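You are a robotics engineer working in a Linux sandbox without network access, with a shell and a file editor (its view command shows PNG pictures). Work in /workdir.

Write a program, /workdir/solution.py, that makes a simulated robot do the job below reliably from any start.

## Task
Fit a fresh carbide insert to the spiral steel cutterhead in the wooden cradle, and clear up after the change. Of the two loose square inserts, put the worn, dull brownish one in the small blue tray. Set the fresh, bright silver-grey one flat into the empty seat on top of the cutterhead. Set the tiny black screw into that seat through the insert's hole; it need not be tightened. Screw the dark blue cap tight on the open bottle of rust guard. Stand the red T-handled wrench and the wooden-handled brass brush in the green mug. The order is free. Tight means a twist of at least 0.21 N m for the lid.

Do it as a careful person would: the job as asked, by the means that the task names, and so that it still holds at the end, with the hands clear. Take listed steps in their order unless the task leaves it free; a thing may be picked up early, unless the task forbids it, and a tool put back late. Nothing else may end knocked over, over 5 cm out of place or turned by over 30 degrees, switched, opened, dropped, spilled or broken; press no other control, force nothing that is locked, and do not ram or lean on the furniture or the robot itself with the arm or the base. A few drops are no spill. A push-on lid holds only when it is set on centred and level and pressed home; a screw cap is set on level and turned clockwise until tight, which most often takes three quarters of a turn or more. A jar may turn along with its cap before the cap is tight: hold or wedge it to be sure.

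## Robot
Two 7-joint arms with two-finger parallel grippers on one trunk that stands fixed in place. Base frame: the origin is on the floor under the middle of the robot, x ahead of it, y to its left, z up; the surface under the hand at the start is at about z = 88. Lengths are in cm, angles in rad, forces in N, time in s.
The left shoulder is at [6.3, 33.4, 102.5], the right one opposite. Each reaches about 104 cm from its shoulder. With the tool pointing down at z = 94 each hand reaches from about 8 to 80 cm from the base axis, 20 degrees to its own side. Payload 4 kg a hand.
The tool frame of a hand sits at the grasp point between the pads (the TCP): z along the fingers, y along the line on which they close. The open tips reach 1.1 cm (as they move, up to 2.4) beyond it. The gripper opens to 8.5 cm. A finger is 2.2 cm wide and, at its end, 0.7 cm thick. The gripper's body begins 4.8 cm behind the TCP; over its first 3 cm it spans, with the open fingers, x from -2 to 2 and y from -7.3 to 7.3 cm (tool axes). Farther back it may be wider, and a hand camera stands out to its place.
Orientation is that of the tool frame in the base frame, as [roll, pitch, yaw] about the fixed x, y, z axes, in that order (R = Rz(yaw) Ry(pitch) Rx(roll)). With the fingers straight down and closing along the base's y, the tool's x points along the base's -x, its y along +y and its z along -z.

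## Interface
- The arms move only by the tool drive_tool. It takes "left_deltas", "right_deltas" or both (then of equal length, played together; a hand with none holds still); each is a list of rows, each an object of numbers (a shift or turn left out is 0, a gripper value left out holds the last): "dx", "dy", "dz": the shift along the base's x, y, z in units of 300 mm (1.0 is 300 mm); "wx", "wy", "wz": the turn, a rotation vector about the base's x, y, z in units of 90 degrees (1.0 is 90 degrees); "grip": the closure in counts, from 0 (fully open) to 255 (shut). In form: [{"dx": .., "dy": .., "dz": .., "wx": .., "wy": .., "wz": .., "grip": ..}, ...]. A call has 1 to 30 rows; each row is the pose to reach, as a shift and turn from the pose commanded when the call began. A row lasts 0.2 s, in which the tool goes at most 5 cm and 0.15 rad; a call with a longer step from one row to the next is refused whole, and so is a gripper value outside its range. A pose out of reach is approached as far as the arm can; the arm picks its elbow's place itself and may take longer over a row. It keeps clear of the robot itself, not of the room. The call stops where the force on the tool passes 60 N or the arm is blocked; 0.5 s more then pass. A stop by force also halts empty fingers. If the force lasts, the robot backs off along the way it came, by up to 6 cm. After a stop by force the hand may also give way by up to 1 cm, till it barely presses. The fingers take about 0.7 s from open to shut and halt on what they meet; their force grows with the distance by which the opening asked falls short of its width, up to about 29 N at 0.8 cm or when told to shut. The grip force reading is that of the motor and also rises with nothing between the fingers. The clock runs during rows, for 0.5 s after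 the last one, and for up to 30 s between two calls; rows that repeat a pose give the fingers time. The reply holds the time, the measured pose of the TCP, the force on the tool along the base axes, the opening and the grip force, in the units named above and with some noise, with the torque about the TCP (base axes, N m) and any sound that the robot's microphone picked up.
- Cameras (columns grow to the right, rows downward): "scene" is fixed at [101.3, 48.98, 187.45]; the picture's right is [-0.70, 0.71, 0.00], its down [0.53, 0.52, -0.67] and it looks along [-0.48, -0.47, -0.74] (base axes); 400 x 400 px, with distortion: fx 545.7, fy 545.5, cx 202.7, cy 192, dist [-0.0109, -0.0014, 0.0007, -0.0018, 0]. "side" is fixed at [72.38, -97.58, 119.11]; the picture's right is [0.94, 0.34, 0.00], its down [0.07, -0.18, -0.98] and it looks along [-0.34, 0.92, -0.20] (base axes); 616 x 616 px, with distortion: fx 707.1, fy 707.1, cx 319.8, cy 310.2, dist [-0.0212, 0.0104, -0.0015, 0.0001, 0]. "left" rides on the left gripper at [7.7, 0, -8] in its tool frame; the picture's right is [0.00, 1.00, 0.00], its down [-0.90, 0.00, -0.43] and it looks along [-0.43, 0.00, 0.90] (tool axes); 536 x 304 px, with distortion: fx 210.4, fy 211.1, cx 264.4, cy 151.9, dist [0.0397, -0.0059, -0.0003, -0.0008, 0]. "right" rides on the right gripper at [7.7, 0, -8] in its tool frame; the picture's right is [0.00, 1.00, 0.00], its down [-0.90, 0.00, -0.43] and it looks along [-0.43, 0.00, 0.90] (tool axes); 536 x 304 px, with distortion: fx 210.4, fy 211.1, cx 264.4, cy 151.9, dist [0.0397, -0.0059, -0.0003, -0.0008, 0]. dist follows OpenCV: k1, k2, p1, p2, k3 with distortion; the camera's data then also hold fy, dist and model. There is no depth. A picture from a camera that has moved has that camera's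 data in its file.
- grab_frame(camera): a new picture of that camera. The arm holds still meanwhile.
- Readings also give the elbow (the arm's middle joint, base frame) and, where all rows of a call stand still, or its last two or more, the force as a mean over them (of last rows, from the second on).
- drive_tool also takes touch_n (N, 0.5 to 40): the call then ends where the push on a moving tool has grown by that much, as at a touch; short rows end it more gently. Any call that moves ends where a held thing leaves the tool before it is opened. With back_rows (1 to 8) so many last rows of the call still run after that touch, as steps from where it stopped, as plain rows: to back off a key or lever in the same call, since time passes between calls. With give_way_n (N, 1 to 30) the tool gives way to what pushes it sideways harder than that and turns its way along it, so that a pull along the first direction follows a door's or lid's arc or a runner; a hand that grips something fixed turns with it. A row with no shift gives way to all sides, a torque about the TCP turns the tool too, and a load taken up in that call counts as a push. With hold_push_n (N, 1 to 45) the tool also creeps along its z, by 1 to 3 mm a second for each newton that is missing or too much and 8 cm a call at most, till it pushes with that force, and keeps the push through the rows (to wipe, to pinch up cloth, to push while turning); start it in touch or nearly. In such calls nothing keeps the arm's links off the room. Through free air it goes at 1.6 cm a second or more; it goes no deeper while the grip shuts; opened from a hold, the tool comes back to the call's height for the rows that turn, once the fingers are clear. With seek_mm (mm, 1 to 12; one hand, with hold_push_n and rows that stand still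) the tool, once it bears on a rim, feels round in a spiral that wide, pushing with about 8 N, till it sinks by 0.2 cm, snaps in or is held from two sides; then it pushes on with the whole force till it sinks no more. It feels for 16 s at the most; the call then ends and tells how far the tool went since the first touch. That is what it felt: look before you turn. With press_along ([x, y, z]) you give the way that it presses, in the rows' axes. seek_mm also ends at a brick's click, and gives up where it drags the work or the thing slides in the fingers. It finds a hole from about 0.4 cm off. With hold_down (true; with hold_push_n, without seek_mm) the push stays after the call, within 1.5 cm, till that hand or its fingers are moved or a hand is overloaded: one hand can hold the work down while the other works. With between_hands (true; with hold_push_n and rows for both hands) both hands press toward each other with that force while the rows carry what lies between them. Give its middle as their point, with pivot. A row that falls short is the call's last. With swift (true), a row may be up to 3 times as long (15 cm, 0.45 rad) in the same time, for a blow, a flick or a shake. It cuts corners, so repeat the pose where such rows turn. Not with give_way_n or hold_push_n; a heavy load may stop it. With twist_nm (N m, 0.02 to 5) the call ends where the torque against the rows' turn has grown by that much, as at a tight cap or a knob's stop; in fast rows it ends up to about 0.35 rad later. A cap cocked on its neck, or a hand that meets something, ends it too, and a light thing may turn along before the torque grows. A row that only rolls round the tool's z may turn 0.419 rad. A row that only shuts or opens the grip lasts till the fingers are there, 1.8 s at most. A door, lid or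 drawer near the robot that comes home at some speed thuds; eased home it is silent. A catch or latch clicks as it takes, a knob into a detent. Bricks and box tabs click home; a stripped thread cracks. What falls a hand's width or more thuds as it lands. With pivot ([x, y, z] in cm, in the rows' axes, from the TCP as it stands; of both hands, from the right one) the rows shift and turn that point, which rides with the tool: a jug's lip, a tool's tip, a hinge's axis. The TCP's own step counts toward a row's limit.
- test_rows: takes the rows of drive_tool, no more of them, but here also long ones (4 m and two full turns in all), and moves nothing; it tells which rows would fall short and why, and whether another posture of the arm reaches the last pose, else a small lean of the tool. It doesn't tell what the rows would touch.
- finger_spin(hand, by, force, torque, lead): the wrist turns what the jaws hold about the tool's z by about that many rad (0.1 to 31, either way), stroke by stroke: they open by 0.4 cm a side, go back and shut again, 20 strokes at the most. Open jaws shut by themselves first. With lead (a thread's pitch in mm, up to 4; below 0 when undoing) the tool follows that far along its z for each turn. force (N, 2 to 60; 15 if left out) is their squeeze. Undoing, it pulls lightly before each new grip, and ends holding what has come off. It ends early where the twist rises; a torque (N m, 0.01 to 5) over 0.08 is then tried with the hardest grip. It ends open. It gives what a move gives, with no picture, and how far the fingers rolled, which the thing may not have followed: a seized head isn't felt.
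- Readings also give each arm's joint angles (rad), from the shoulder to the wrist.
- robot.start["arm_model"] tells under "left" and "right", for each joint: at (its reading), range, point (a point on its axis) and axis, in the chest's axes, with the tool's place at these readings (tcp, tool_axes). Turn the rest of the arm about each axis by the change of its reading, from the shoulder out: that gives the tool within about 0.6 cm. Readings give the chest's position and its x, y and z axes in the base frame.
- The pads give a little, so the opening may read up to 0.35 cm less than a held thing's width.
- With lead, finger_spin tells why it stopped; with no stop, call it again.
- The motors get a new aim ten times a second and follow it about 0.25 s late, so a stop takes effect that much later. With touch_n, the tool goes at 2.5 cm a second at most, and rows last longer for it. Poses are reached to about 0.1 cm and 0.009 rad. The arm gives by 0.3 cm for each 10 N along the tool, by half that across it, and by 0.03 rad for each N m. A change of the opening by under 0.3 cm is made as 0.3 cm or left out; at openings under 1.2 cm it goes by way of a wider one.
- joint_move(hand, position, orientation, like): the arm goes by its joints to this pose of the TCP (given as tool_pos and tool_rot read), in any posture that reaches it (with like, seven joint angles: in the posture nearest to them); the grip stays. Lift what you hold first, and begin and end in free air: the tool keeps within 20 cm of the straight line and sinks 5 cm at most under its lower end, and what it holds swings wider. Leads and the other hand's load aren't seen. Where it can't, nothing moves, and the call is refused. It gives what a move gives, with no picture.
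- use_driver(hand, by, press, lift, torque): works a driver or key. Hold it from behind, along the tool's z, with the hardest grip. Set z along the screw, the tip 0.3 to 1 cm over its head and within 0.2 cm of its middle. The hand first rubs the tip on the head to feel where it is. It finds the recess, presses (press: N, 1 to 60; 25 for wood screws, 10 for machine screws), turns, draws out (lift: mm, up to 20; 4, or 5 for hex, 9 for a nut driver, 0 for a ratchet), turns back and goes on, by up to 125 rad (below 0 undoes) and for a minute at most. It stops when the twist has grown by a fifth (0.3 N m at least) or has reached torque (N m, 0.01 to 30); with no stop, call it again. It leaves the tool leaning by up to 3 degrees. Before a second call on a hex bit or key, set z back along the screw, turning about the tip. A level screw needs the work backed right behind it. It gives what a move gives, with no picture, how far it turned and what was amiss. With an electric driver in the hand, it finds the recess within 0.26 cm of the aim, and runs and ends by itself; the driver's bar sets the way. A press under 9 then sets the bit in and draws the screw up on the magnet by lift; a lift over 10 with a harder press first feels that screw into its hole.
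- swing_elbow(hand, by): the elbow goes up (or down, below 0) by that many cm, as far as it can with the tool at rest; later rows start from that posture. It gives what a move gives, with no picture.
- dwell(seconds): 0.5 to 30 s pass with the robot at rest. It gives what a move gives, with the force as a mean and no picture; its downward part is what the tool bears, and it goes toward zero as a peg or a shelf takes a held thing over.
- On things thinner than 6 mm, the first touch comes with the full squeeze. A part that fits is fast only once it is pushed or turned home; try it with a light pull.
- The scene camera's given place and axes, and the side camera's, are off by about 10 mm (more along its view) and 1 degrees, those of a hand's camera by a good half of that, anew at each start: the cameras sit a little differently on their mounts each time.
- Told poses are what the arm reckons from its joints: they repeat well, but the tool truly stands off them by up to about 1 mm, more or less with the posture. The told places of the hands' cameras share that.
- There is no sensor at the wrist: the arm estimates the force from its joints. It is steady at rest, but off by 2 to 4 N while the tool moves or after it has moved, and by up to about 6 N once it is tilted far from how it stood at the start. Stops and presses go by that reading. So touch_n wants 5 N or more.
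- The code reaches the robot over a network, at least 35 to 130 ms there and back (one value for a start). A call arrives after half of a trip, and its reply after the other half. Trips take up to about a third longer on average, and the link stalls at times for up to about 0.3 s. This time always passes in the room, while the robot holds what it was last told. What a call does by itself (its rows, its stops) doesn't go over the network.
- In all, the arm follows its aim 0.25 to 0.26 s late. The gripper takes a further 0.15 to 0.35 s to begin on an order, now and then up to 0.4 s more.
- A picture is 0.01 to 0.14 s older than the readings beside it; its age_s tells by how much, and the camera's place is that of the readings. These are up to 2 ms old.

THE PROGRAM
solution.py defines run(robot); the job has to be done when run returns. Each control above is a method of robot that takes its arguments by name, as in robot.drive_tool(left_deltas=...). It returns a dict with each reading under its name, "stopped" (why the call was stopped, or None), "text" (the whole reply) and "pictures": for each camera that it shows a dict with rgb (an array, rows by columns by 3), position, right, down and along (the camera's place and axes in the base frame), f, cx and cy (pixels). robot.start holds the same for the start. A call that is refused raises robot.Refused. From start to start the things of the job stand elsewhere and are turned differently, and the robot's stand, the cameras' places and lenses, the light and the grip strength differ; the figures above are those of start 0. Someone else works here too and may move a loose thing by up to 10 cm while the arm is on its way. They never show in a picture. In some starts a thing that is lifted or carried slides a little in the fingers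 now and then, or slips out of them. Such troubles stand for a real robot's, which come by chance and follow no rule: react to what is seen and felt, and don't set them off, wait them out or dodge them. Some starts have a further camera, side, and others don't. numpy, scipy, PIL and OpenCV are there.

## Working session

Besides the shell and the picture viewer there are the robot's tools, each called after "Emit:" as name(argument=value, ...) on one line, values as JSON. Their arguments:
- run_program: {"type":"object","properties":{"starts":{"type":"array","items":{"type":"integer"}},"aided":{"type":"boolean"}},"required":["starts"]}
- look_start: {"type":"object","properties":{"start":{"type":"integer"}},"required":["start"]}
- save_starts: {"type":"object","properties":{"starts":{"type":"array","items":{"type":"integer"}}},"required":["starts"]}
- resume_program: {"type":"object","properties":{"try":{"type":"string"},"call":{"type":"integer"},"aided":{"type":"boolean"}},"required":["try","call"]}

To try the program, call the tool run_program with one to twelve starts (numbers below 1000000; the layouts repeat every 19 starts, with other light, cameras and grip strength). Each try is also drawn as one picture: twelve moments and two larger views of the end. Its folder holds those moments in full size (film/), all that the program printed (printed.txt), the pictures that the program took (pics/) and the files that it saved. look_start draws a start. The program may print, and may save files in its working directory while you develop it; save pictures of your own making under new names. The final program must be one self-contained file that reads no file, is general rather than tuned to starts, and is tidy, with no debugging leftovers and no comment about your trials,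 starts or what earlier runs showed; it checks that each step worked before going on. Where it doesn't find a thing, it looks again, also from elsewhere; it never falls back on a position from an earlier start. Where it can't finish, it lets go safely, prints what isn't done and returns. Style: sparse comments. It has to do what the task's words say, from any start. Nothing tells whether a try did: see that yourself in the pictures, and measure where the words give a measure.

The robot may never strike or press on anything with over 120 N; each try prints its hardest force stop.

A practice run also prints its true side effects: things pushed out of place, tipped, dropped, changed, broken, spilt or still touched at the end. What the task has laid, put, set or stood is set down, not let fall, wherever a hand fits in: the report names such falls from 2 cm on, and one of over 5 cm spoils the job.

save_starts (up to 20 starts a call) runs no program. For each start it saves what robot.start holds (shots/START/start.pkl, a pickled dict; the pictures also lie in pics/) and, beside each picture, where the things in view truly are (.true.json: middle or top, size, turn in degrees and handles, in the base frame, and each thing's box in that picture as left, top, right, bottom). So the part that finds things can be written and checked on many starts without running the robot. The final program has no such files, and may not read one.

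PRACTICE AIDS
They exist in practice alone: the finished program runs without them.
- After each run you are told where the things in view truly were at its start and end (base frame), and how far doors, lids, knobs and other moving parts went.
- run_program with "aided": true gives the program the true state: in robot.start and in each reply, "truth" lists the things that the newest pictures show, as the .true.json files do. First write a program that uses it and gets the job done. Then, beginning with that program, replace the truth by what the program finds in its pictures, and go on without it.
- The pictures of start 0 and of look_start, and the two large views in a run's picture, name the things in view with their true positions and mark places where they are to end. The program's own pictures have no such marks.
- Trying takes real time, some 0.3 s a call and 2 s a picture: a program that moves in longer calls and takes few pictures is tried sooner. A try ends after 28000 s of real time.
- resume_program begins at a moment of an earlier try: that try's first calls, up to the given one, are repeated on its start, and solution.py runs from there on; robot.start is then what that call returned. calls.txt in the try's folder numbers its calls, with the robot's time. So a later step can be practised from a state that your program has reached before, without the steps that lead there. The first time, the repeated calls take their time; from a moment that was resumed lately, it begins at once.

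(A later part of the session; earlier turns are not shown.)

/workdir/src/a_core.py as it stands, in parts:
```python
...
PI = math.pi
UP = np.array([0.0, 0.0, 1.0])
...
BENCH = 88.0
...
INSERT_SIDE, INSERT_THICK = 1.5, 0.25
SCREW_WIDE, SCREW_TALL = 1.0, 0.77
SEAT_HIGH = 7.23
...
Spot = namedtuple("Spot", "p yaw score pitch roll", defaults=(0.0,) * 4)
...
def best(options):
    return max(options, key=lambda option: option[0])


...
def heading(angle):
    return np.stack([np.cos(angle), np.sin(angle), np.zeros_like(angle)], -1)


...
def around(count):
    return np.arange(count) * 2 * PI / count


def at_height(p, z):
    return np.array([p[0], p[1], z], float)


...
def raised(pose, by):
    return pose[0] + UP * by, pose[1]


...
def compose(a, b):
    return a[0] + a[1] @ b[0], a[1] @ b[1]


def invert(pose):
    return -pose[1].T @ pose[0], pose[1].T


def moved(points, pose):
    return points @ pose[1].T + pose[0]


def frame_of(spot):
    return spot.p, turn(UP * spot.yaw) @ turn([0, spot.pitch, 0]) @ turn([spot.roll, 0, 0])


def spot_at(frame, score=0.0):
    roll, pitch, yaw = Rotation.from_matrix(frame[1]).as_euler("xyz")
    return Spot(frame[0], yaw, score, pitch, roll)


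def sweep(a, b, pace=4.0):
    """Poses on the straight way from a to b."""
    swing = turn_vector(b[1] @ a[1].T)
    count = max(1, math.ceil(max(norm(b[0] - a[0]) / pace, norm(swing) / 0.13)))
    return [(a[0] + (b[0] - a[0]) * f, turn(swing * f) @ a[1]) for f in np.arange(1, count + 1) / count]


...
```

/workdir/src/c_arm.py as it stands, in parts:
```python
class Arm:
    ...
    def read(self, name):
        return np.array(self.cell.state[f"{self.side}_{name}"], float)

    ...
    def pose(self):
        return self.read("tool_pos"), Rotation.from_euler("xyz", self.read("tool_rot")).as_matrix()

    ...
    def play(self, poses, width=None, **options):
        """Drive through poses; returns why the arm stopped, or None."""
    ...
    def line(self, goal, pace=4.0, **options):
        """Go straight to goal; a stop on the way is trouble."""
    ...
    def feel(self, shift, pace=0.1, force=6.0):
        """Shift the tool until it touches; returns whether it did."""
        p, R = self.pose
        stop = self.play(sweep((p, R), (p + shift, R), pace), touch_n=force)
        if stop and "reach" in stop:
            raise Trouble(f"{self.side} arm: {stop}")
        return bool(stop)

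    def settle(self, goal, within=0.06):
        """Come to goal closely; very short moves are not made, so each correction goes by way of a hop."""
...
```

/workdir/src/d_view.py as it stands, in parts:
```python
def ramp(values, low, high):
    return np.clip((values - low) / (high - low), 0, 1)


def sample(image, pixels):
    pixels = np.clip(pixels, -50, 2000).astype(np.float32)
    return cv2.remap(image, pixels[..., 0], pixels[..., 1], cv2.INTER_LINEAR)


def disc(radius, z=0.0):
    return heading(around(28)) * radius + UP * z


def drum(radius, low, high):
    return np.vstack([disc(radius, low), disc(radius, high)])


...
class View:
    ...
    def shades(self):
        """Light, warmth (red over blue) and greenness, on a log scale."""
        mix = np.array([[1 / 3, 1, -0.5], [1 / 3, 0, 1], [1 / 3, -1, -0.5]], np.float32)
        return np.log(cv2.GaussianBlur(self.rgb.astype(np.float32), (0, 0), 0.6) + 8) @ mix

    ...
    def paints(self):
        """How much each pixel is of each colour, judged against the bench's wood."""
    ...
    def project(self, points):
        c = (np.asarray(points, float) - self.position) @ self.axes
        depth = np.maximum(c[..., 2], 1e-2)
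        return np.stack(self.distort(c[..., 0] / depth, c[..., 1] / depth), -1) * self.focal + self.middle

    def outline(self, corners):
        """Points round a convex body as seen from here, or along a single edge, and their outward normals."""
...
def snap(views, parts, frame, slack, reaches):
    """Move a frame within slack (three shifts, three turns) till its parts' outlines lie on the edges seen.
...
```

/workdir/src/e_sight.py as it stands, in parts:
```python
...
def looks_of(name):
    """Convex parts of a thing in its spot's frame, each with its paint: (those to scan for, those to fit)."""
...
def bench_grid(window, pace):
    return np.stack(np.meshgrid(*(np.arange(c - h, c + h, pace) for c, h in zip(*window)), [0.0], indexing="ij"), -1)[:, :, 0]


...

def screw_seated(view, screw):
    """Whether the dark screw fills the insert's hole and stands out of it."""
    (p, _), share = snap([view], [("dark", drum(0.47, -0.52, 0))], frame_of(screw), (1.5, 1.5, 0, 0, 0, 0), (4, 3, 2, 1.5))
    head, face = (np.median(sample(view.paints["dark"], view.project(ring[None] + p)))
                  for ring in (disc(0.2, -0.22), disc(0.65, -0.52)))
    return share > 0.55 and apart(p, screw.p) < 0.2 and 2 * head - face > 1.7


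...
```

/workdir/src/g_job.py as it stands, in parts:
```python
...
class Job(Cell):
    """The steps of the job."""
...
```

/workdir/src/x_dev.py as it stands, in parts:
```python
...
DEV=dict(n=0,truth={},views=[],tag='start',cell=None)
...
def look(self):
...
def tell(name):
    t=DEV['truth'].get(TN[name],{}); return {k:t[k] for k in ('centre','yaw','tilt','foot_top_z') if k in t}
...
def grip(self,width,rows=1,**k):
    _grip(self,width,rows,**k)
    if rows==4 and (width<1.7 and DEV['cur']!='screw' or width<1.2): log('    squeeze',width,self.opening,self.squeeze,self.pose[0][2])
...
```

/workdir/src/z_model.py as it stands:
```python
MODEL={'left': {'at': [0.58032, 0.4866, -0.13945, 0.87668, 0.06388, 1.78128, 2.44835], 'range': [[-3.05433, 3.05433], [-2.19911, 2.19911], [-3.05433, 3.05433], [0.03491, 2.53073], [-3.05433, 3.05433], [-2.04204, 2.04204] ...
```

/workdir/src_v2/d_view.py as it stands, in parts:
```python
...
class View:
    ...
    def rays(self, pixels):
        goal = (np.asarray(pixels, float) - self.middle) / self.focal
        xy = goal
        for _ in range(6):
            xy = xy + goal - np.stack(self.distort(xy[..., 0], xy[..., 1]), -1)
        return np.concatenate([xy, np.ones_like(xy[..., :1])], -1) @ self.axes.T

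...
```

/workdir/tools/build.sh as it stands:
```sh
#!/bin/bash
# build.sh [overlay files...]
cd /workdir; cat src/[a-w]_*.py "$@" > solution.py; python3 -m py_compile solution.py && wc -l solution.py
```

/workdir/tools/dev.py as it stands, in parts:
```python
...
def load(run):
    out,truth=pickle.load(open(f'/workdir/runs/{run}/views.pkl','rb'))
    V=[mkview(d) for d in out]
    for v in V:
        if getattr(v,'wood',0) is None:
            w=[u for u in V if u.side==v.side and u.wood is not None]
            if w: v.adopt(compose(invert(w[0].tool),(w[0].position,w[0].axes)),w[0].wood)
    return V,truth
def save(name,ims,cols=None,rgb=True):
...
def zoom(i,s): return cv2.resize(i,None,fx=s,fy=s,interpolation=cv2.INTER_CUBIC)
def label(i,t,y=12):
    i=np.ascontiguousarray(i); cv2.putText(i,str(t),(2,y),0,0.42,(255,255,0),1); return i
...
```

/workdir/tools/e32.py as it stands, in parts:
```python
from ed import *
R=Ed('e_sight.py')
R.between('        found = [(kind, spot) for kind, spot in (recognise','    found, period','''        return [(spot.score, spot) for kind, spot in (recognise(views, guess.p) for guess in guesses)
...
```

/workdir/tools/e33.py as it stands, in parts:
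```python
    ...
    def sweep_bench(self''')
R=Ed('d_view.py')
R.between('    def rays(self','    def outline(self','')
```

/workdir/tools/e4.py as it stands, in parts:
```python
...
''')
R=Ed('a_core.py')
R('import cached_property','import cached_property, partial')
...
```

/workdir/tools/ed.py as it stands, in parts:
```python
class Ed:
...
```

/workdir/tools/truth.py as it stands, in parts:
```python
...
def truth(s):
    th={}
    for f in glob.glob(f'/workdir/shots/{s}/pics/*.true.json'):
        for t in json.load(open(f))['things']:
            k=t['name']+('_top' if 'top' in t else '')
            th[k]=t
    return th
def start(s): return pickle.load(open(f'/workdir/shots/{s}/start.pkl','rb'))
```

Emit:
run_program(starts=[20,26], aided=true)

```text
start 20: the program ran to its end; ended at 182 s after 115 calls; force stops 0; side effects: none; picture: runs/038_start20/film.png
truly, at the start (base frame, cm): worn carbide insert middle [28.7, -27.8, 88.1], turned 154.0 degrees; insert tray middle [34.5, -3.0, 88.8], turned 115.0 degrees; carbide insert middle [29.6, -10.8, 88.1], turned 68.0 degrees; top insert seat top [52.9, 12.0, 95.2], turned -108.0 degrees; insert screw middle [28.8, 25.2, 88.4], turned -129.0 degrees; rust guard bottle middle [44.6, -24.7, 96.1], turned -12.0 degrees; star wrench middle [80.0, -13.2, 88.9], turned -78.0 degrees; mug top [38.2, 44.1, 88.7], turned 47.0 degrees; brass brush middle [61.1, 11.9, 88.9], turned -87.0 degrees; lid middle [30.0, -20.0, 88.8], turned -90.0 degrees; helical cutterhead middle [52.9, 13.0, 92.3], turned -90.0 degrees; polishing block middle [53.4, -21.0, 89.6], turned -5.0 degrees; cutterhead cradle middle [52.9, 12.0, 90.3], turned -90.0 degrees; walnut panel middle [55.9, -34.0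, 88.9], turned -90.0 degrees; mug middle [39.4, 45.4, 92.7], turned 47.0 degrees
truly, at the end (base frame, cm): worn carbide insert middle [28.7, -27.8, 88.1], turned 154.0 degrees; insert tray middle [34.5, -3.0, 88.8], turned 115.0 degrees; carbide insert middle [29.6, -10.8, 88.1], turned 68.0 degrees; top insert seat top [52.9, 12.0, 95.2], turned -108.0 degrees; insert screw middle [52.9, 12.0, 95.6], turned -12.0 degrees; rust guard bottle middle [44.6, -24.7, 96.1], turned -12.0 degrees; star wrench middle [80.0, -13.2, 88.9], turned -78.0 degrees; mug top [38.2, 44.1, 88.7], turned 47.0 degrees; brass brush middle [61.1, 11.9, 88.9], turned -87.0 degrees; helical cutterhead middle [52.9, 13.0, 92.3], turned -90.0 degrees; cutterhead cradle middle [52.9, 12.0, 90.3], turned -90.0 degrees; bench dog middle [68.4, 16.9, 89.1], turned -10.0 degrees; bench dog middle [69.2, 0.9, 89.1], turned 5.0 degrees; waterstone middle [52.4, 41.0, 89.8], turned -90.0 degrees; mug middle [39.4, 45.4, 92.7], turned 47.0 degrees; polishing block middle [53.4, -21.0, 89.6], turned -5.0 degrees
all done

start 26: the program ran to its end; ended at 169 s after 106 calls; force stops 0; side effects: insert screw is still touched; picture: runs/038_start26/film.png
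truly, at the start (base frame, cm): worn carbide insert middle [41.1, -16.0, 88.1], turned 37.0 degrees; insert tray middle [67.3, -18.7, 88.8], turned -171.0 degrees; carbide insert middle [31.8, -25.5, 88.1], turned 105.0 degrees; top insert seat top [52.9, 12.0, 95.2], turned -108.0 degrees; insert screw middle [27.4, 20.0, 88.4], turned -58.0 degrees; rust guard bottle middle [49.2, -7.0, 96.1], turned -75.0 degrees; star wrench middle [64.0, -9.0, 88.9], turned -90.0 degrees; mug top [26.9, 10.0, 88.7], turned -43.0 degrees; brass brush middle [61.1, 11.9, 88.9], turned -87.0 degrees; mug middle [28.2, 8.8, 92.7], turned -43.0 degrees; polishing block middle [53.4, -21.0, 89.6], turned -5.0 degrees; lid middle [30.0, -20.0, 88.8], turned -90.0 degrees; helical cutterhead middle [52.9, 13.0, 92.3], turned -90.0 degrees; walnut panel middle [55.9, -34.0, 88.9], turned -90.0 degrees; cutterhead cradle middle [52.9, 12.0, 90.3], turned -90.0 degrees; bench dog middle [69.2, 0.9, 89.1], turned 5.0 degrees
truly, at the end (base frame, cm): worn carbide insert middle [41.1, -16.0, 88.1], turned 37.0 degrees; insert tray middle [67.3, -18.7, 88.8], turned -171.0 degrees; carbide insert middle [31.8, -25.5, 88.1], turned 105.0 degrees; top insert seat top [52.9, 12.0, 95.2], turned -108.0 degrees; insert screw middle [52.9, 12.0, 96.1], turned 79.0 degrees; rust guard bottle middle [49.2, -7.0, 96.1], turned -75.0 degrees; star wrench middle [64.0, -9.0, 88.9], turned -90.0 degrees; mug top [26.9, 10.0, 88.7], turned -43.0 degrees; brass brush middle [61.1, 11.9, 88.9], turned -87.0 degrees; helical cutterhead middle [52.9, 13.0, 92.3], turned -90.0 degrees; cutterhead cradle middle [52.9, 12.0, 90.3], turned -90.0 degrees; bench dog middle [68.4, 17.0, 89.1], turned -10.0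 degrees; bench dog middle [69.2, 0.9, 89.1], turned 5.0 degrees; mug middle [28.2, 8.8, 92.7], turned -43.0 degrees; waterstone middle [52.4, 41.0, 89.8], turned -90.0 degrees; polishing block middle [53.4, -21.0, 89.6], turned -5.0 degrees
all done
```

```bash
cd /workdir && grep -h "probe\|way\|sight seat\|load screw" runs/038*/log.txt | cut -c1-170
```

```text
  load screw v14 share 0.93 [ 0.04 -0.    1.92] pitch 0.0 err [ 0.04 -0.03 -0.05] tilt 1 open 0.96 0.7
  sight seat v15 score 0.96 at [53.  12.1] yaw -18 err [0.08 0.06] 0
  load screw v16 share 0.81 [ 0.15 -0.    1.92] pitch -0.0 err [ 0.12 -0.04 -0.02] tilt 0 open 0.96 0.9
  sight seat v17 score 0.97 at [53.  12.1] yaw -18 err [0.06 0.07] 0
way [0.31 0.95 0.  ]
probe 0.5 [53.2, 12.7, 96.0] [0.22 0.49 2.8 ] [53.2, 12.7, 95.7] 0 -> [53.1, 12.7, 96.3] 0.9
probe 0.4 [53.2, 12.6, 96.0] [0.15 0.38 2.79] [53.2, 12.6, 95.7] 0 -> [53.2, 12.6, 96.3] 0.6
probe 0.3 [53.1, 12.5, 96.0] [0.09 0.29 2.77] [53.1, 12.5, 95.7] 0 -> [53.1, 12.5, 96.3] 1.4
probe 0.22 [53.1, 12.4, 96.0] [0.09 0.18 2.82] [53.1, 12.3, 95.7] 1 -> [53.1, 12.4, 96.3] 1.2
probe 0.15 [53.0, 12.4, 96.1] [0.01 0.18 2.8 ] [53.0, 12.4, 95.7] 0 -> [53.0, 12.4, 96.3] 1.0
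probe 0.08 [53.1, 12.3, 96.0] [0.12 0.05 2.8 ] [53.1, 12.3, 95.7] 0 -> [53.0, 12.3, 96.3] 0.7
probe 0 [53.0, 12.2, 96.1] [-0.   -0.01  2.62] [52.9, 12.0, 95.6] 0 -> [52.9, 12.0, 95.6] 0.2
  load screw v14 share 0.87 [ 0.   -0.    1.96] pitch 0.0 err [0.06 0.02 0.02] tilt 1 open 0.96 4.8
  sight seat v15 score 0.99 at [52.9 11.9] yaw -18 err [-0.01 -0.14] 0
  load screw v16 share 0.93 [ 0.03 -0.    1.96] pitch 0.0 err [-0.14  0.06  0.03] tilt 1 open 0.96 4.9
  sight seat v17 score 0.96 at [52.9 11.9] yaw -18 err [-0.02 -0.12] 0
way [0.31 0.95 0.  ]
probe 0.5 [53.1, 12.5, 96.0] [0.16 0.5  2.82] [53.1, 12.5, 95.7] 0 -> [53.1, 12.5, 96.2] 4.9
probe 0.4 [53.1, 12.4, 96.1] [0.09 0.37 2.77] [53.0, 12.3, 95.7] 1 -> [53.1, 12.3, 96.3] 4.8
probe 0.3 [53.1, 12.2, 96.0] [0.09 0.26 2.64] [53.0, 12.0, 95.6] 0 -> [53.0, 12.0, 96.3] 4.8
probe 0.22 [52.9, 11.9, 96.0] [0.09 0.24 2.63] [52.9, 12.0, 95.6] 0 -> [53.0, 12.0, 96.3] 4.6
probe 0.15 [52.9, 11.9, 96.0] [0.06 0.12 2.61] [52.9, 12.0, 95.6] 0 -> [52.9, 12.1, 96.2] 4.7
probe 0.08 [53.0, 12.0, 95.9] [0.   0.04 2.62] [52.9, 12.0, 95.6] 0 -> [53.0, 12.0, 96.2] 4.3
probe 0 [52.9, 12.0, 95.8] [0.01 0.02 2.64] [52.9, 12.0, 95.6] 0 -> [52.9, 12.0, 96.1] 4.5
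```

```bash
cd /workdir && cat > src/z_exp3.py <<'EOF'
def run(robot):
    robot.start['arm_model']=MODEL
    robot.start['pictures']={s:robot.grab_frame(camera=s)['pictures'][s] for s in('left','right')}
    job=Job(robot); arm=job.arms[0]; R=arm.pose[1]; DEV['cell']=job
    seat=np.array([47.92,16.95,95.23]); F=heading(math.radians(-18))
    def say(tag):
        arm.look(); t=tell('fresh'); d=arm.pose[0]-seat
        print(tag,np.round([d@F,d@heading(math.radians(72)),d[2]],2),t['centre'],t['yaw'],t['tilt'],t['foot_top_z'],arm.opening,arm.squeeze,arm.read('ft_force'))
    arm.settle((seat+F*0.28+UP*3.1,R),0.05); arm.feel(-UP*1.2,force=5.0); say('down')
    arm.grip(3.0,3); say('open')
    arm.settle((seat-F*0.15+UP*3.0,R),0.05); print(arm.feel(-UP*1.3,force=5.0)); say('low')
    z=arm.pose[0][2]
    arm.settle((at_height(seat-F*0.15,max(z+0.1,seat[2]+2.25)),R),0.05); say('set')
    for ask in (2.1,1.9,1.8,1.72,1.6):
        arm.grip(2.5,4); arm.grip(ask,4); say(ask)
    arm.grip(2.5,4); arm.line(raised(arm.pose,2),0.7); say('end')
    pickle.dump((DEV['views'],DEV['truth']),open('views.pkl','wb'))
EOF
tools/build.sh src/x_dev.py src/z_model.py src/z_exp3.py
```

```text
1744 solution.py
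```

Emit:
resume_program(try="032_start42", call=108, aided=true)

```text
start 42: the program crashed; ended at 276 s after 32 calls; force stops 0; side effects: cutterhead is still touched; carbide insert is still touched; picture: runs/039_start42/film.png
truly, at the start (base frame, cm): worn carbide insert middle [33.7, 5.4, 88.1], turned 66.0 degrees; insert tray middle [24.9, 3.7, 88.8], turned -116.0 degrees; carbide insert middle [40.5, -26.4, 88.1], turned -25.0 degrees; top insert seat top [47.9, 17.0, 95.2], turned -108.0 degrees; insert screw middle [32.3, 20.2, 88.4], turned 158.0 degrees; rust guard bottle middle [22.4, -30.3, 96.1], turned 144.0 degrees; star wrench middle [70.5, -6.0, 88.9], turned -12.0 degrees; mug top [30.0, 48.2, 88.7], turned 65.0 degrees; brass brush middle [56.1, 16.9, 88.9], turned -87.0 degrees; helical cutterhead middle [47.9, 18.0, 92.3], turned -90.0 degrees; cutterhead cradle middle [47.9, 17.0, 90.3], turned -90.0 degrees; lid middle [25.0, -15.0, 88.8], turned -90.0 degrees; polishing block middle [48.4, -16.0, 89.6], turned -5.0 degrees; bench dog middle [63.4, 22.0, 89.1], turned -10.0 degrees; walnut panel middle [50.9, -29.0, 88.9], turned -90.0 degrees; waterstone middle [47.4, 46.0, 89.8], turned -90.0 degrees
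truly, at the end (base frame, cm): worn carbide insert middle [24.9, 3.7, 88.5], turned 64.0 degrees; insert tray middle [24.9, 3.7, 88.8], turned -116.0 degrees; carbide insert middle [47.9, 17.0, 95.4], turned -108.0 degrees; top insert seat top [47.9, 17.0, 95.2], turned -108.0 degrees; insert screw middle [32.3, 20.2, 88.4], turned 158.0 degrees; rust guard bottle middle [22.2, -30.2, 96.1], turned 144.0 degrees; star wrench middle [70.5, -6.0, 88.9], turned -12.0 degrees; mug top [30.0, 48.2, 88.7], turned 65.0 degrees; brass brush middle [56.1, 16.9, 88.9], turned -87.0 degrees; helical cutterhead middle [47.9, 18.0, 92.3], turned -90.0 degrees; cutterhead cradle middle [47.9, 17.0, 90.3], turned -90.0 degrees; bench dog middle [63.4, 22.0, 89.1], turned -10.0 degrees; bench dog middle [64.2, 5.9, 89.1], turned 5.0 degrees; waterstone middle [47.4, 46.0, 89.8], turned -90.0 degrees; mug middle [30.8, 49.8, 92.7], turned 65.0 degrees; polishing block middle [48.4, -16.0, 89.6], turned -5.0 degrees
down [ 0.31 -0.02  2.55] [48.2, 16.9, 95.5] -108.0 0 [95.4, 95.7] 1.49 9.1 [-1.9  1.4  0.4]
open [ 0.31 -0.02  2.55] [48.3, 16.9, 95.4] -108.0 0 [95.2, 95.5] 2.94 0.0 [-0.8  1.6  0.7]
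True
low [-0.18 -0.07  2.14] [48.3, 16.9, 95.4] -108.0 0 [95.2, 95.5] 2.94 0.1 [-0.5  1.4  0.8]
set [-0.14  0.05  2.23] [48.3, 16.9, 95.4] -108.0 0 [95.2, 95.5] 2.94 0.1 [-1.8  0.5 -0.1]
2.1 [-0.28  0.09  2.35] [48.0, 17.0, 95.4] -108.0 0 [95.2, 95.5] 2.17 2.0 [-3.6  0.   2. ]
1.9 [-0.24  0.05  2.39] [47.9, 17.0, 95.4] -108.0 1 [95.2, 95.5] 1.95 0.3 [ 1.  -0.9  1.1]
1.8 [-0.2   0.06  2.44] [47.9, 17.0, 95.4] -108.0 3 [95.3, 95.6] 1.8 1.2 [-0.1 -0.7  1.9]
1.72 [-0.19  0.04  2.45] [47.9, 17.0, 95.4] -108.0 3 [95.2, 95.6] 1.77 1.4 [ 0.4 -1.1  2.5]
Traceback (most recent call last):
  File "solution.py", line 1742, in run
    arm.grip(2.5,4); arm.grip(ask,4); say(ask)
                     ~~~~~~~~^^^^^^^
  File "solution.py", line 1657, in grip
    if rows==4 and (width<1.7 and DEV['cur']!='screw' or width<1.2): log('    squeeze',width,self.opening,self.squeeze,self.pose[0][2])
                                  ~~~^^^^^^^
KeyError: 'cur'
```

```bash
cd /workdir && python - <<'EOF'
s=open('src/z_exp3.py').read()
i=s.index("    arm.grip(3.0,3)"); j=s.index("    pickle.dump")
s=s[:i]+'''    DEV['cur']='x'
    arm.grip(1.9,3); say('open')
    arm.line(raised(arm.pose,0.8),0.5); arm.grip(0.3,3); say('shut')
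    arm.settle((seat+F*0.55+UP*3.0,R),0.08); print(arm.feel(-UP*1.0,force=5.0)); say('low')
    p=arm.pose[0]
    print(arm.play(sweep((p,R),(p-F*0.55,R),0.1)+[(p-F*0.55,R)],hold_push_n=5)); say('slid')
    arm.line(raised(arm.pose,2),0.7); arm.grip(1.9,1); say('end')
'''+s[j:]
open('src/z_exp3.py','w').write(s)
EOF
tools/build.sh src/x_dev.py src/z_model.py src/z_exp3.py
```

```text
1744 solution.py
```

Emit:
resume_program(try="032_start42", call=108, aided=true)

```text
start 42: the program ran to its end; ended at 265 s after 25 calls; force stops 0; side effects: none; picture: runs/040_start42/film.png
truly, at the start (base frame, cm): worn carbide insert middle [33.7, 5.4, 88.1], turned 66.0 degrees; insert tray middle [24.9, 3.7, 88.8], turned -116.0 degrees; carbide insert middle [40.5, -26.4, 88.1], turned -25.0 degrees; top insert seat top [47.9, 17.0, 95.2], turned -108.0 degrees; insert screw middle [32.3, 20.2, 88.4], turned 158.0 degrees; rust guard bottle middle [22.4, -30.3, 96.1], turned 144.0 degrees; star wrench middle [70.5, -6.0, 88.9], turned -12.0 degrees; mug top [30.0, 48.2, 88.7], turned 65.0 degrees; brass brush middle [56.1, 16.9, 88.9], turned -87.0 degrees; helical cutterhead middle [47.9, 18.0, 92.3], turned -90.0 degrees; cutterhead cradle middle [47.9, 17.0, 90.3], turned -90.0 degrees; lid middle [25.0, -15.0, 88.8], turned -90.0 degrees; polishing block middle [48.4, -16.0, 89.6], turned -5.0 degrees; bench dog middle [63.4, 22.0, 89.1], turned -10.0 degrees; walnut panel middle [50.9, -29.0, 88.9], turned -90.0 degrees; waterstone middle [47.4, 46.0, 89.8], turned -90.0 degrees
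truly, at the end (base frame, cm): worn carbide insert middle [24.9, 3.7, 88.5], turned 64.0 degrees; insert tray middle [24.9, 3.7, 88.8], turned -116.0 degrees; carbide insert middle [47.9, 17.0, 95.4], turned -108.0 degrees; top insert seat top [47.9, 17.0, 95.2], turned -108.0 degrees; insert screw middle [32.3, 20.2, 88.4], turned 158.0 degrees; rust guard bottle middle [22.2, -30.2, 96.1], turned 144.0 degrees; star wrench middle [70.5, -6.0, 88.9], turned -12.0 degrees; mug top [30.0, 48.2, 88.7], turned 65.0 degrees; brass brush middle [56.1, 16.9, 88.9], turned -87.0 degrees; helical cutterhead middle [47.9, 18.0, 92.3], turned -90.0 degrees; cutterhead cradle middle [47.9, 17.0, 90.3], turned -90.0 degrees; bench dog middle [63.4, 22.0, 89.1], turned -10.0 degrees; bench dog middle [64.2, 5.9, 89.1], turned 5.0 degrees; waterstone middle [47.4, 46.0, 89.8], turned -90.0 degrees; mug middle [30.8, 49.8, 92.7], turned 65.0 degrees; polishing block middle [48.4, -16.0, 89.6], turned -5.0 degrees
down [ 0.29 -0.01  2.57] [48.2, 16.9, 95.5] -108.0 0 [95.4, 95.7] 1.49 9.3 [-0.8 -0.3  1.5]
open [ 0.3  -0.01  2.57] [48.3, 16.9, 95.4] -108.0 0 [95.2, 95.5] 1.89 0.0 [-0.9  0.1  1.1]
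shut [ 0.24 -0.02  3.37] [48.3, 16.9, 95.4] -108.0 0 [95.2, 95.5] 0.31 0.0 [-1.6  0.7 -2.2]
True
low [0.54 0.06 2.64] [48.3, 16.9, 95.4] -108.0 0 [95.2, 95.5] 0.31 0.5 [-1.6 -0.6 -0.3]
None
slid [0.18 0.05 2.63] [48.0, 17.0, 95.4] -108.0 0 [95.2, 95.5] 0.0 16.2 [ 1.4 -0.6  5.9]
end [0.21 0.07 4.63] [47.9, 17.0, 95.4] -108.0 0 [95.2, 95.5] 1.89 0.1 [-1.4  0.9 -0.3]
```

```bash
cd /workdir/tools; grep -h "load screw" ../runs/02[67]*/log.txt ../runs/030*/log.txt | awk '{print $5,$6,$7,$8,$9,$10,$11,$12,$13,$14,$15}' | cut -c1-70 | paste - - | head -30; cat > t21.py <<'EOF'
from dev import *
ims=[]
for r in ('038_start20','038_start26','033_start42','030_start23','030_start27','030_start28'):
    V,T=load(r)
    for v in [v for v in V if v.held=='screw' and v.tag.startswith('measure_load')][:2]:
        f=compose(v.tool,v.grasp); u=v.project(f[0]).astype(int); k=8
        im=zoom(v.rgb[u[1]-16:u[1]+14,u[0]-15:u[0]+15],k)
        g,s=snap([v],looks_of('screw')[1],f,(0.3,0.02,0,0,0,0),(5,3,2,1.5))
        for p in v.project(v.outline(moved(looks_of('screw')[1][0][1],g))[0]):
            cv2.circle(im,tuple(np.round((p-[u[0]-15,u[1]-16]+0.5)*k).astype(int)),2,(255,255,0),-1)
        ims.append(label(im,f'{r[-7:]} {s:.2f} {compose(invert(v.tool),g)[0][0]:.2f}'))
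save('a',ims,6)
EOF
python t21.py
```

```text
0.86 [ 0.02 -0. 1.89] pitch -0.0 err [-0.02 0.01 0.01]	0.93 [ 0.06 -0. 1.89] pitch -0.0 err [ 0.02 0.08
0.71 [0.09 0. 1.81] pitch 0.0 err [ 0.07 0.08 -0.04]	0.8 [ 0.13 -0. 1.81] pitch 0.0 err [-0.03 0.11 0.02]
0.77 [0.19 0. 1.91] pitch 0.0 err [0.16 0.06 0. ]	0.86 [ 0.24 -0. 1.91] pitch 0.0 err [ 0.21 0.06
0.86 [ 0.25 -0. 1.91] pitch 0.0 err [ 0.22 -0.02	0.92 [-0.03 -0. 1.88] pitch 0.0 err [-0.15 0.06 0.04] tilt
1.0 [ 0.1 -0. 1.88] pitch 0.0 err [-0.01 -0.04 0.05]	0.92 [ 0.1 -0. 1.88] pitch 0.0 err [-0.02 0.03 0.06]
1.0 [ 0.03 -0. 1.85] pitch 0.0 err [0.01 0.02 0.03]	1.0 [ 0.04 -0. 1.85] pitch 0.0 err [-0.04 -0.12 -0.03]
0.75 [ 0.06 -0. 1.85] pitch 0.0 err [0.05 0.06 0.03]	0.93 [0.09 0. 1.85] pitch -0.0 err [-0.06 0.14 -0.01] tilt
0.58 [0. 0. 1.86] pitch 0.0 err [-0.15 -0.05 -0.04] tilt	1.0 [0.2 0. 1.86] pitch -0.0 err [-0.02 0.01 -0.05] tilt
0.87 [ 0.08 -0. 1.91] pitch 0.0 err [-0.02 0.03 0.02]	0.87 [ 0.07 -0. 1.91] pitch 0.0 err [ 0.02 -0.04
0.85 [ 0.03 -0. 1.91] pitch 0.0 err [-0.23 -0.08 -0.	1.0 [ 0.17 -0. 1.91] pitch 0.0 err [ 0.05 -0.01
0.82 [0.06 0. 1.9 ] pitch -0.0 err [ 0. -0.08	0.91 [ 0.04 -0. 1.9 ] pitch -0.0 err [0.11 0.14
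0.87 [ 0.02 -0. 1.91] pitch 0.0 err [ 0.02 -0.01	0.87 [ 0.03 -0. 1.91] pitch 0.0 err [-0.07 -0.02 0.01]
0.92 [0.01 0. 1.93] pitch -0.0 err [-0.03 -0.02 0.01] tilt	0.91 [-0. -0. 1.93] pitch -0.0 err [-0.07 0.03 -0.02] tilt
0.93 [-0.01 -0. 1.85] pitch -0.0 err [ 0.13 -0.07 -0.	0.86 [ 0.06 -0. 1.85] pitch 0.0 err [0.12 0.03 0.01]
```

View /workdir/view/a.png

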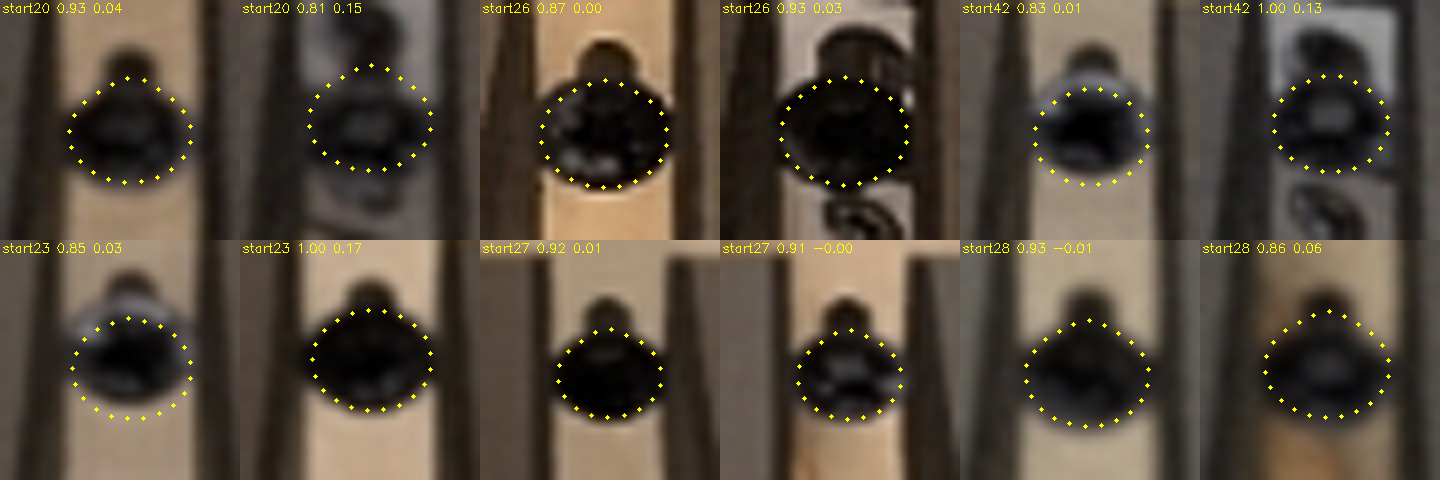

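```bash
cd /workdir/tools; cat > scr.py <<'EOF'
SCREW_PARTS=[np.vstack([drum(0.49,-0.06,0),disc(0.22,-0.34)]),drum(0.22,-0.8,-0.3)]
LIE=1.23
SCREW_RESTS=[(0.8,0.0,1),(0.0,PI,1),(0.46,LIE,36)]
def soot(view):
    light,warm,green=(view.shades()-view.wood).transpose(2,0,1)
    t=view.paints['tone']
    return ramp(t[...,0]+2*t[...,1],0.35,1.3)
def screw_lie(view,p,pace=0.05,dbg=None):
    grid=bench_grid((p[:2],(2.0,2.0)),pace)+UP*BENCH
    px=view.project(grid)
    seen=sample(soot(view),px)*(sample(view.free,px)>0.99)
    out=[]
    for high,pitch,n in SCREW_RESTS:
        for yaw in around(n):
            spot=Spot(at_height(p,BENCH+high),yaw,0,pitch); fine=np.zeros(grid.shape[:2],np.float32)
            for corners in SCREW_PARTS:
                pts=moved(corners,frame_of(spot)); rays=pts-view.position
                flat=pts-rays*(pts[:,2:]-BENCH)/rays[:,2:]
                cv2.fillConvexPoly(fine,cv2.convexHull(np.round((flat-grid[0,0])[:,1::-1]/pace*16).astype(np.int32)),1,shift=4)
            m=14
            fit=cv2.matchTemplate(seen.astype(np.float32),cv2.GaussianBlur(fine,(0,0),1.2)[m:-m,m:-m],cv2.TM_CCOEFF_NORMED)
            at=np.unravel_index(fit.argmax(),fit.shape)
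            out.append((float(fit[at]),spot._replace(p=spot.p+np.r_[(np.array(at)-m)*pace,0],score=float(fit[at]))))
    return out,seen
EOF
cat > t22.py <<'EOF'
from dev import *
exec(open('scr.py').read())
NEW=[os.path.basename(d) for d in sorted(glob.glob('/workdir/runs/02[67]_*')+glob.glob('/workdir/runs/03[0-38]_*'))]
ims=[]
for r in NEW:
    V,T=load(r); row=[]
    for v in V:
        if v.tag=='sight screw' and 'screw' in v.spots:
            p=v.spots['screw'][0]
            if r=='031_start42': p=np.array([27.5,20.5,88.8])
            o,seen=screw_lie(v,p); l=best(o[2:])
            row.append('%.2f/%.2f/%.2f'%(o[0][0],o[1][0],l[0])+(' y%.0f %s'%(np.degrees(l[1].yaw),l[1].p[:2].round(2)) if l[0]>o[0][0] else ''))
            ims.append(zoom(seen*255,1.2))
    print(r,row)
save('a',ims,16)
EOF
python t22.py
```

```text
026_start0 ['0.00/0.00/0.00', '0.91/0.93/0.90', '0.98/0.96/0.95']
027_start1 ['0.90/0.92/0.89', '0.94/0.93/0.92']
027_start2 ['0.94/0.95/0.92', '0.97/0.96/0.95']
027_start3 ['0.89/0.92/0.89', '0.95/0.95/0.93']
027_start4 ['0.92/0.93/0.91', '0.95/0.94/0.93']
027_start5 ['0.92/0.93/0.91', '0.96/0.94/0.94']
027_start6 ['0.92/0.92/0.92', '0.95/0.89/0.93']
030_start20 ['0.87/0.88/0.89 y310 [29.1  24.86]', '0.92/0.91/0.92 y310 [29.13 24.89]']
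030_start23 ['0.90/0.92/0.89', '0.96/0.96/0.94']
030_start24 ['0.88/0.90/0.89 y240 [ 33.91 -30.84]', '0.96/0.95/0.94']
030_start26 ['0.95/0.96/0.93', '0.97/0.95/0.94']
030_start27 ['0.93/0.94/0.92', '0.98/0.94/0.95']
030_start28 ['0.89/0.89/0.89 y30 [ 36.55 -16.19]', '0.93/0.93/0.93']
031_start38 ['0.93/0.94/0.91', '0.97/0.96/0.95']
031_start39 []
031_start40 ['0.94/0.95/0.92', '0.97/0.95/0.95']
031_start41 ['0.92/0.93/0.90', '0.96/0.94/0.94']
031_start42 ['0.78/0.80/0.91 y180 [27.15 20.5 ]', '0.78/0.82/0.92 y180 [27.  20.5]', '0.88/0.91/0.95 y170 [27.   20.55]', '0.75/0.76/0.91 y180 [27.   20.65]', '0.88/0.91/0.95 y180 [27.   20.65]', '0.75/0.76/0.90 y180 [27.05 20.9 ]', '0.88/0.90/0.95 y170 [27.05 20.95]']
031_start43 ['0.91/0.92/0.89', '0.96/0.95/0.94']
032_start42 ['0.93/0.95/0.92', '0.97/0.96/0.94']
033_start42 ['0.91/0.93/0.90', '0.97/0.96/0.95']
038_start20 ['0.87/0.89/0.89 y310 [29.09 24.85]', '0.92/0.91/0.93 y310 [29.13 24.89]']
038_start26 ['0.94/0.95/0.92', '0.97/0.95/0.95']
```

View /workdir/view/a.png

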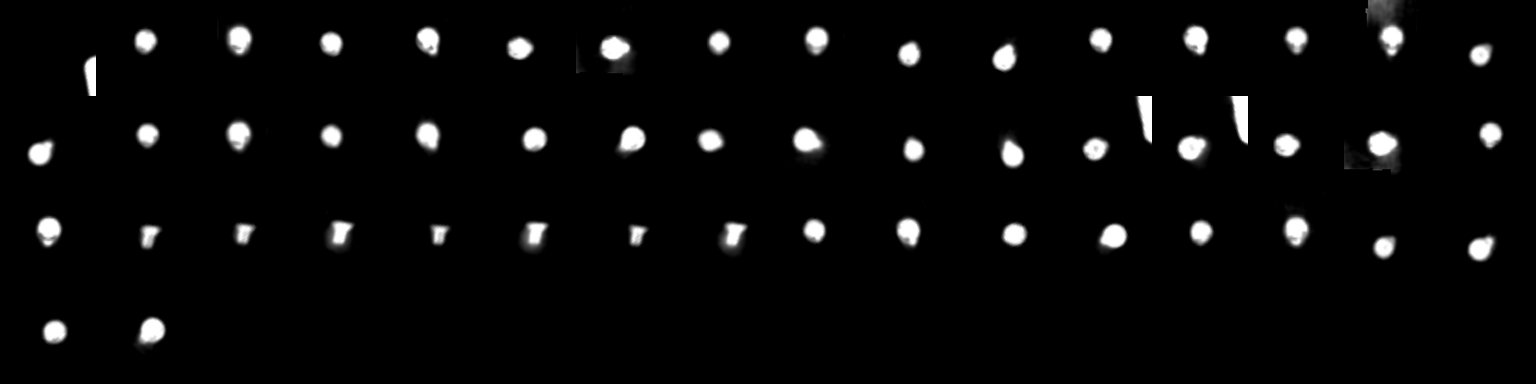

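```bash
cd /workdir && rm -rf src_v3 && cp -r src src_v3 && cd tools && cat > e34.py <<'EOF'
from ed import *
R=Ed('d_view.py')
R('''            "navy":''','''            "soot": ramp(-light - 2 * warm, 0.35, 1.3),
            "navy":''')
R=Ed('e_sight.py')
R('''def screw_seated(''','''def screw_fit(views, spots, reach=0.9, pace=0.04):
    """The one of these spots of the screw, shifted within reach, whose silhouette the views show best."""
    options, rim = [], round(reach / pace)
    for spot in spots:
        grid = bench_grid((spot.p[:2], (1.6 + reach,) * 2), pace) + UP * spot.p[2]
        shared, total = 0.0, 0.1 / pace ** 2
        for view in views:
            free, seen = (sample(image, view.project(grid)) for image in (view.free, view.paints["soot"]))
            shape = np.zeros_like(seen)
            for corners in (np.vstack([drum(SCREW_WIDE / 2, -0.06, 0), disc(SHANK / 2, -0.34)]), drum(SHANK / 2, -SCREW_TALL, 0)):
                rays = moved(corners, frame_of(spot)) - view.position
                flat = view.position + rays * (spot.p[2] - view.position[2]) / rays[:, 2:] - grid[0, 0]
                cv2.fillConvexPoly(shape, cv2.convexHull(np.round(flat[:, 1::-1] * 16 / pace).astype(np.int32)), 1, shift=4)
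            shape = cv2.GaussianBlur(shape, (0, 0), 0.06 / pace)[rim:-rim, rim:-rim]
            near = ramp(cv2.GaussianBlur(shape, (0, 0), 0.25 / pace), 0.03, 0.15)
            shared = shared + 2 * cv2.matchTemplate(free * seen, shape, cv2.TM_CCORR)
            total = total + cv2.matchTemplate(free, shape ** 2, cv2.TM_CCORR) + cv2.matchTemplate(free * seen ** 2, near, cv2.TM_CCORR)
        match = shared / total
        at = np.unravel_index(match.argmax(), match.shape)
        options.append((match[at], spot._replace(p=spot.p + np.r_[np.subtract(at, rim) * pace, 0], score=float(match[at]))))
    return best(options)[1]


def screw_seated(''')
R=Ed('a_core.py')
R('SCREW_WIDE, SCREW_TALL = 1.0, 0.77','SCREW_WIDE, SCREW_TALL, SHANK = 1.0, 0.77, 0.44')
EOF
python e34.py; cat > t22.py <<'EOF'
from dev import *
NEW=[os.path.basename(d) for d in sorted(glob.glob('/workdir/runs/02[67]_*')+glob.glob('/workdir/runs/03[0-38]_*'))]
for r in NEW:
    V,T=load(r); row=[]
    for v in V:
        t=v.truth.get('insert screw')
        if v.tag=='sight screw' and 'screw' in v.spots and r!='031_start42':
            s=screw_fit([v],[Spot(v.spots['screw'][0])])
            row.append('s %.2f %s'%(s.score,(s.p-t['centre'])[:2].round(2) if t else ''))
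        if v.held=='screw' and v.tag.startswith('measure_load'):
            s=screw_fit([v],[spot_at(compose(v.tool,v.grasp))],0.5); g=compose(invert(v.tool),frame_of(s))[0]
            row.append('h %.2f %s'%(s.score,g[:2].round(2)))
    print(r[-11:],' | '.join(row))
EOF
time python t22.py
```

```text
026_start0 s 0.00 [5.82 3.87] | s 0.82 [ 0.08 -0.01] | s 0.90 [ 0.06 -0.01] | h 0.89 [ 0.04 -0.  ] | h 0.88 [ 0.05 -0.05]
027_start1 s 0.81 [ 0.11 -0.08] | s 0.86 [ 0.09 -0.04] | h 0.86 [0.11 0.05] | h 0.88 [0.1  0.04]
027_start2 s 0.86 [-0.   -0.02] | s 0.91 [ 0.03 -0.03] | h 0.82 [-0.08 -0.  ] | h 0.90 [-0.01  0.02] | h 0.82 [-0.09  0.02]
027_start3 s 0.80 [ 0.04 -0.06] | s 0.87 [-0.   -0.02] | h 0.86 [ 0.08 -0.04] | h 0.86 [ 0.09 -0.04] | h 0.79 [-0.35  0.02]
027_start4 s 0.83 [-0.03  0.08] | s 0.88 [-0.04  0.07] | h 0.86 [ 0.04 -0.02] | h 0.87 [ 0.02 -0.04]
027_start5 s 0.83 [ 0.06 -0.09] | s 0.89 [ 0.06 -0.1 ] | h 0.89 [0.07 0.03] | h 0.89 [ 0.06 -0.  ]
027_start6 s 0.82 [ 0.01 -0.02] | s 0.88 [-0.06  0.02] | h 0.82 [0.04 0.04] | h 0.86 [ 0.16 -0.01]
030_start20 s 0.77 [-0.    0.02] | s 0.85 [0.03 0.03] | h 0.85 [ 0.03 -0.03] | h 0.89 [ 0.03 -0.03]
030_start23 s 0.80 [-0.03  0.07] | s 0.89 [-0.05  0.06] | h 0.88 [0.16 0.  ] | h 0.86 [0.16 0.  ]
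030_start24 s 0.78 [-0.08  0.02] | s 0.89 [-0.07  0.06] | h 0.88 [0. 0.] | h 0.85 [-0.   -0.06]
030_start26 s 0.87 [-0.   -0.11] | s 0.90 [ 0.04 -0.07] | h 0.89 [ 0.03 -0.03] | h 0.89 [ 0.06 -0.01]
030_start27 s 0.85 [ 0.02 -0.04] | s 0.91 [0.03 0.02] | h 0.89 [-0.02  0.05] | h 0.87 [-0.03  0.01]
030_start28 s 0.79 [-0.02 -0.07] | s 0.87 [-0.07 -0.08] | h 0.84 [-0.02 -0.05] | h 0.86 [-0.06 -0.03]
031_start38 s 0.84  | s 0.91  | h 0.89 [0.04 0.02] | h 0.91 [0.02 0.  ]
031_start39 
031_start40 s 0.86  | s 0.92  | h 0.82 [-0.24  0.  ] | h 0.90 [-0.17 -0.01]
031_start41 s 0.84  | s 0.89  | h 0.88 [0. 0.] | h 0.89 [0.02 0.01]
031_start42 h 0.20 [ 0.68 -0.  ] | h 0.33 [0.68 0.  ] | h 0.83 [-0.2  -0.31] | h 0.83 [-0.19 -0.32]
031_start43 s 0.81  | s 0.88  | h 0.88 [0. 0.] | h 0.88 [0.01 0.04]
032_start42 s 0.85 [-0.04 -0.05] | s 0.91 [ 0.   -0.07] | h 0.89 [-0.04 -0.02] | h 0.89 [-0.02 -0.  ]
033_start42 s 0.83 [0.03 0.02] | s 0.91 [0.   0.02] | h 0.89 [0.12 0.  ] | h 0.83 [ 0.17 -0.01]
038_start20 s 0.77 [-0.01  0.01] | s 0.86 [0.03 0.03] | h 0.84 [-0.03 -0.03] | h 0.80 [-0.08 -0.  ]
038_start26 s 0.86 [ 0.01 -0.07] | s 0.91 [ 0.05 -0.09] | h 0.89 [-0. -0.] | h 0.83 [0.05 0.03]
real	0m5.076s
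user	0m5.072s
sys	0m0.184s
```

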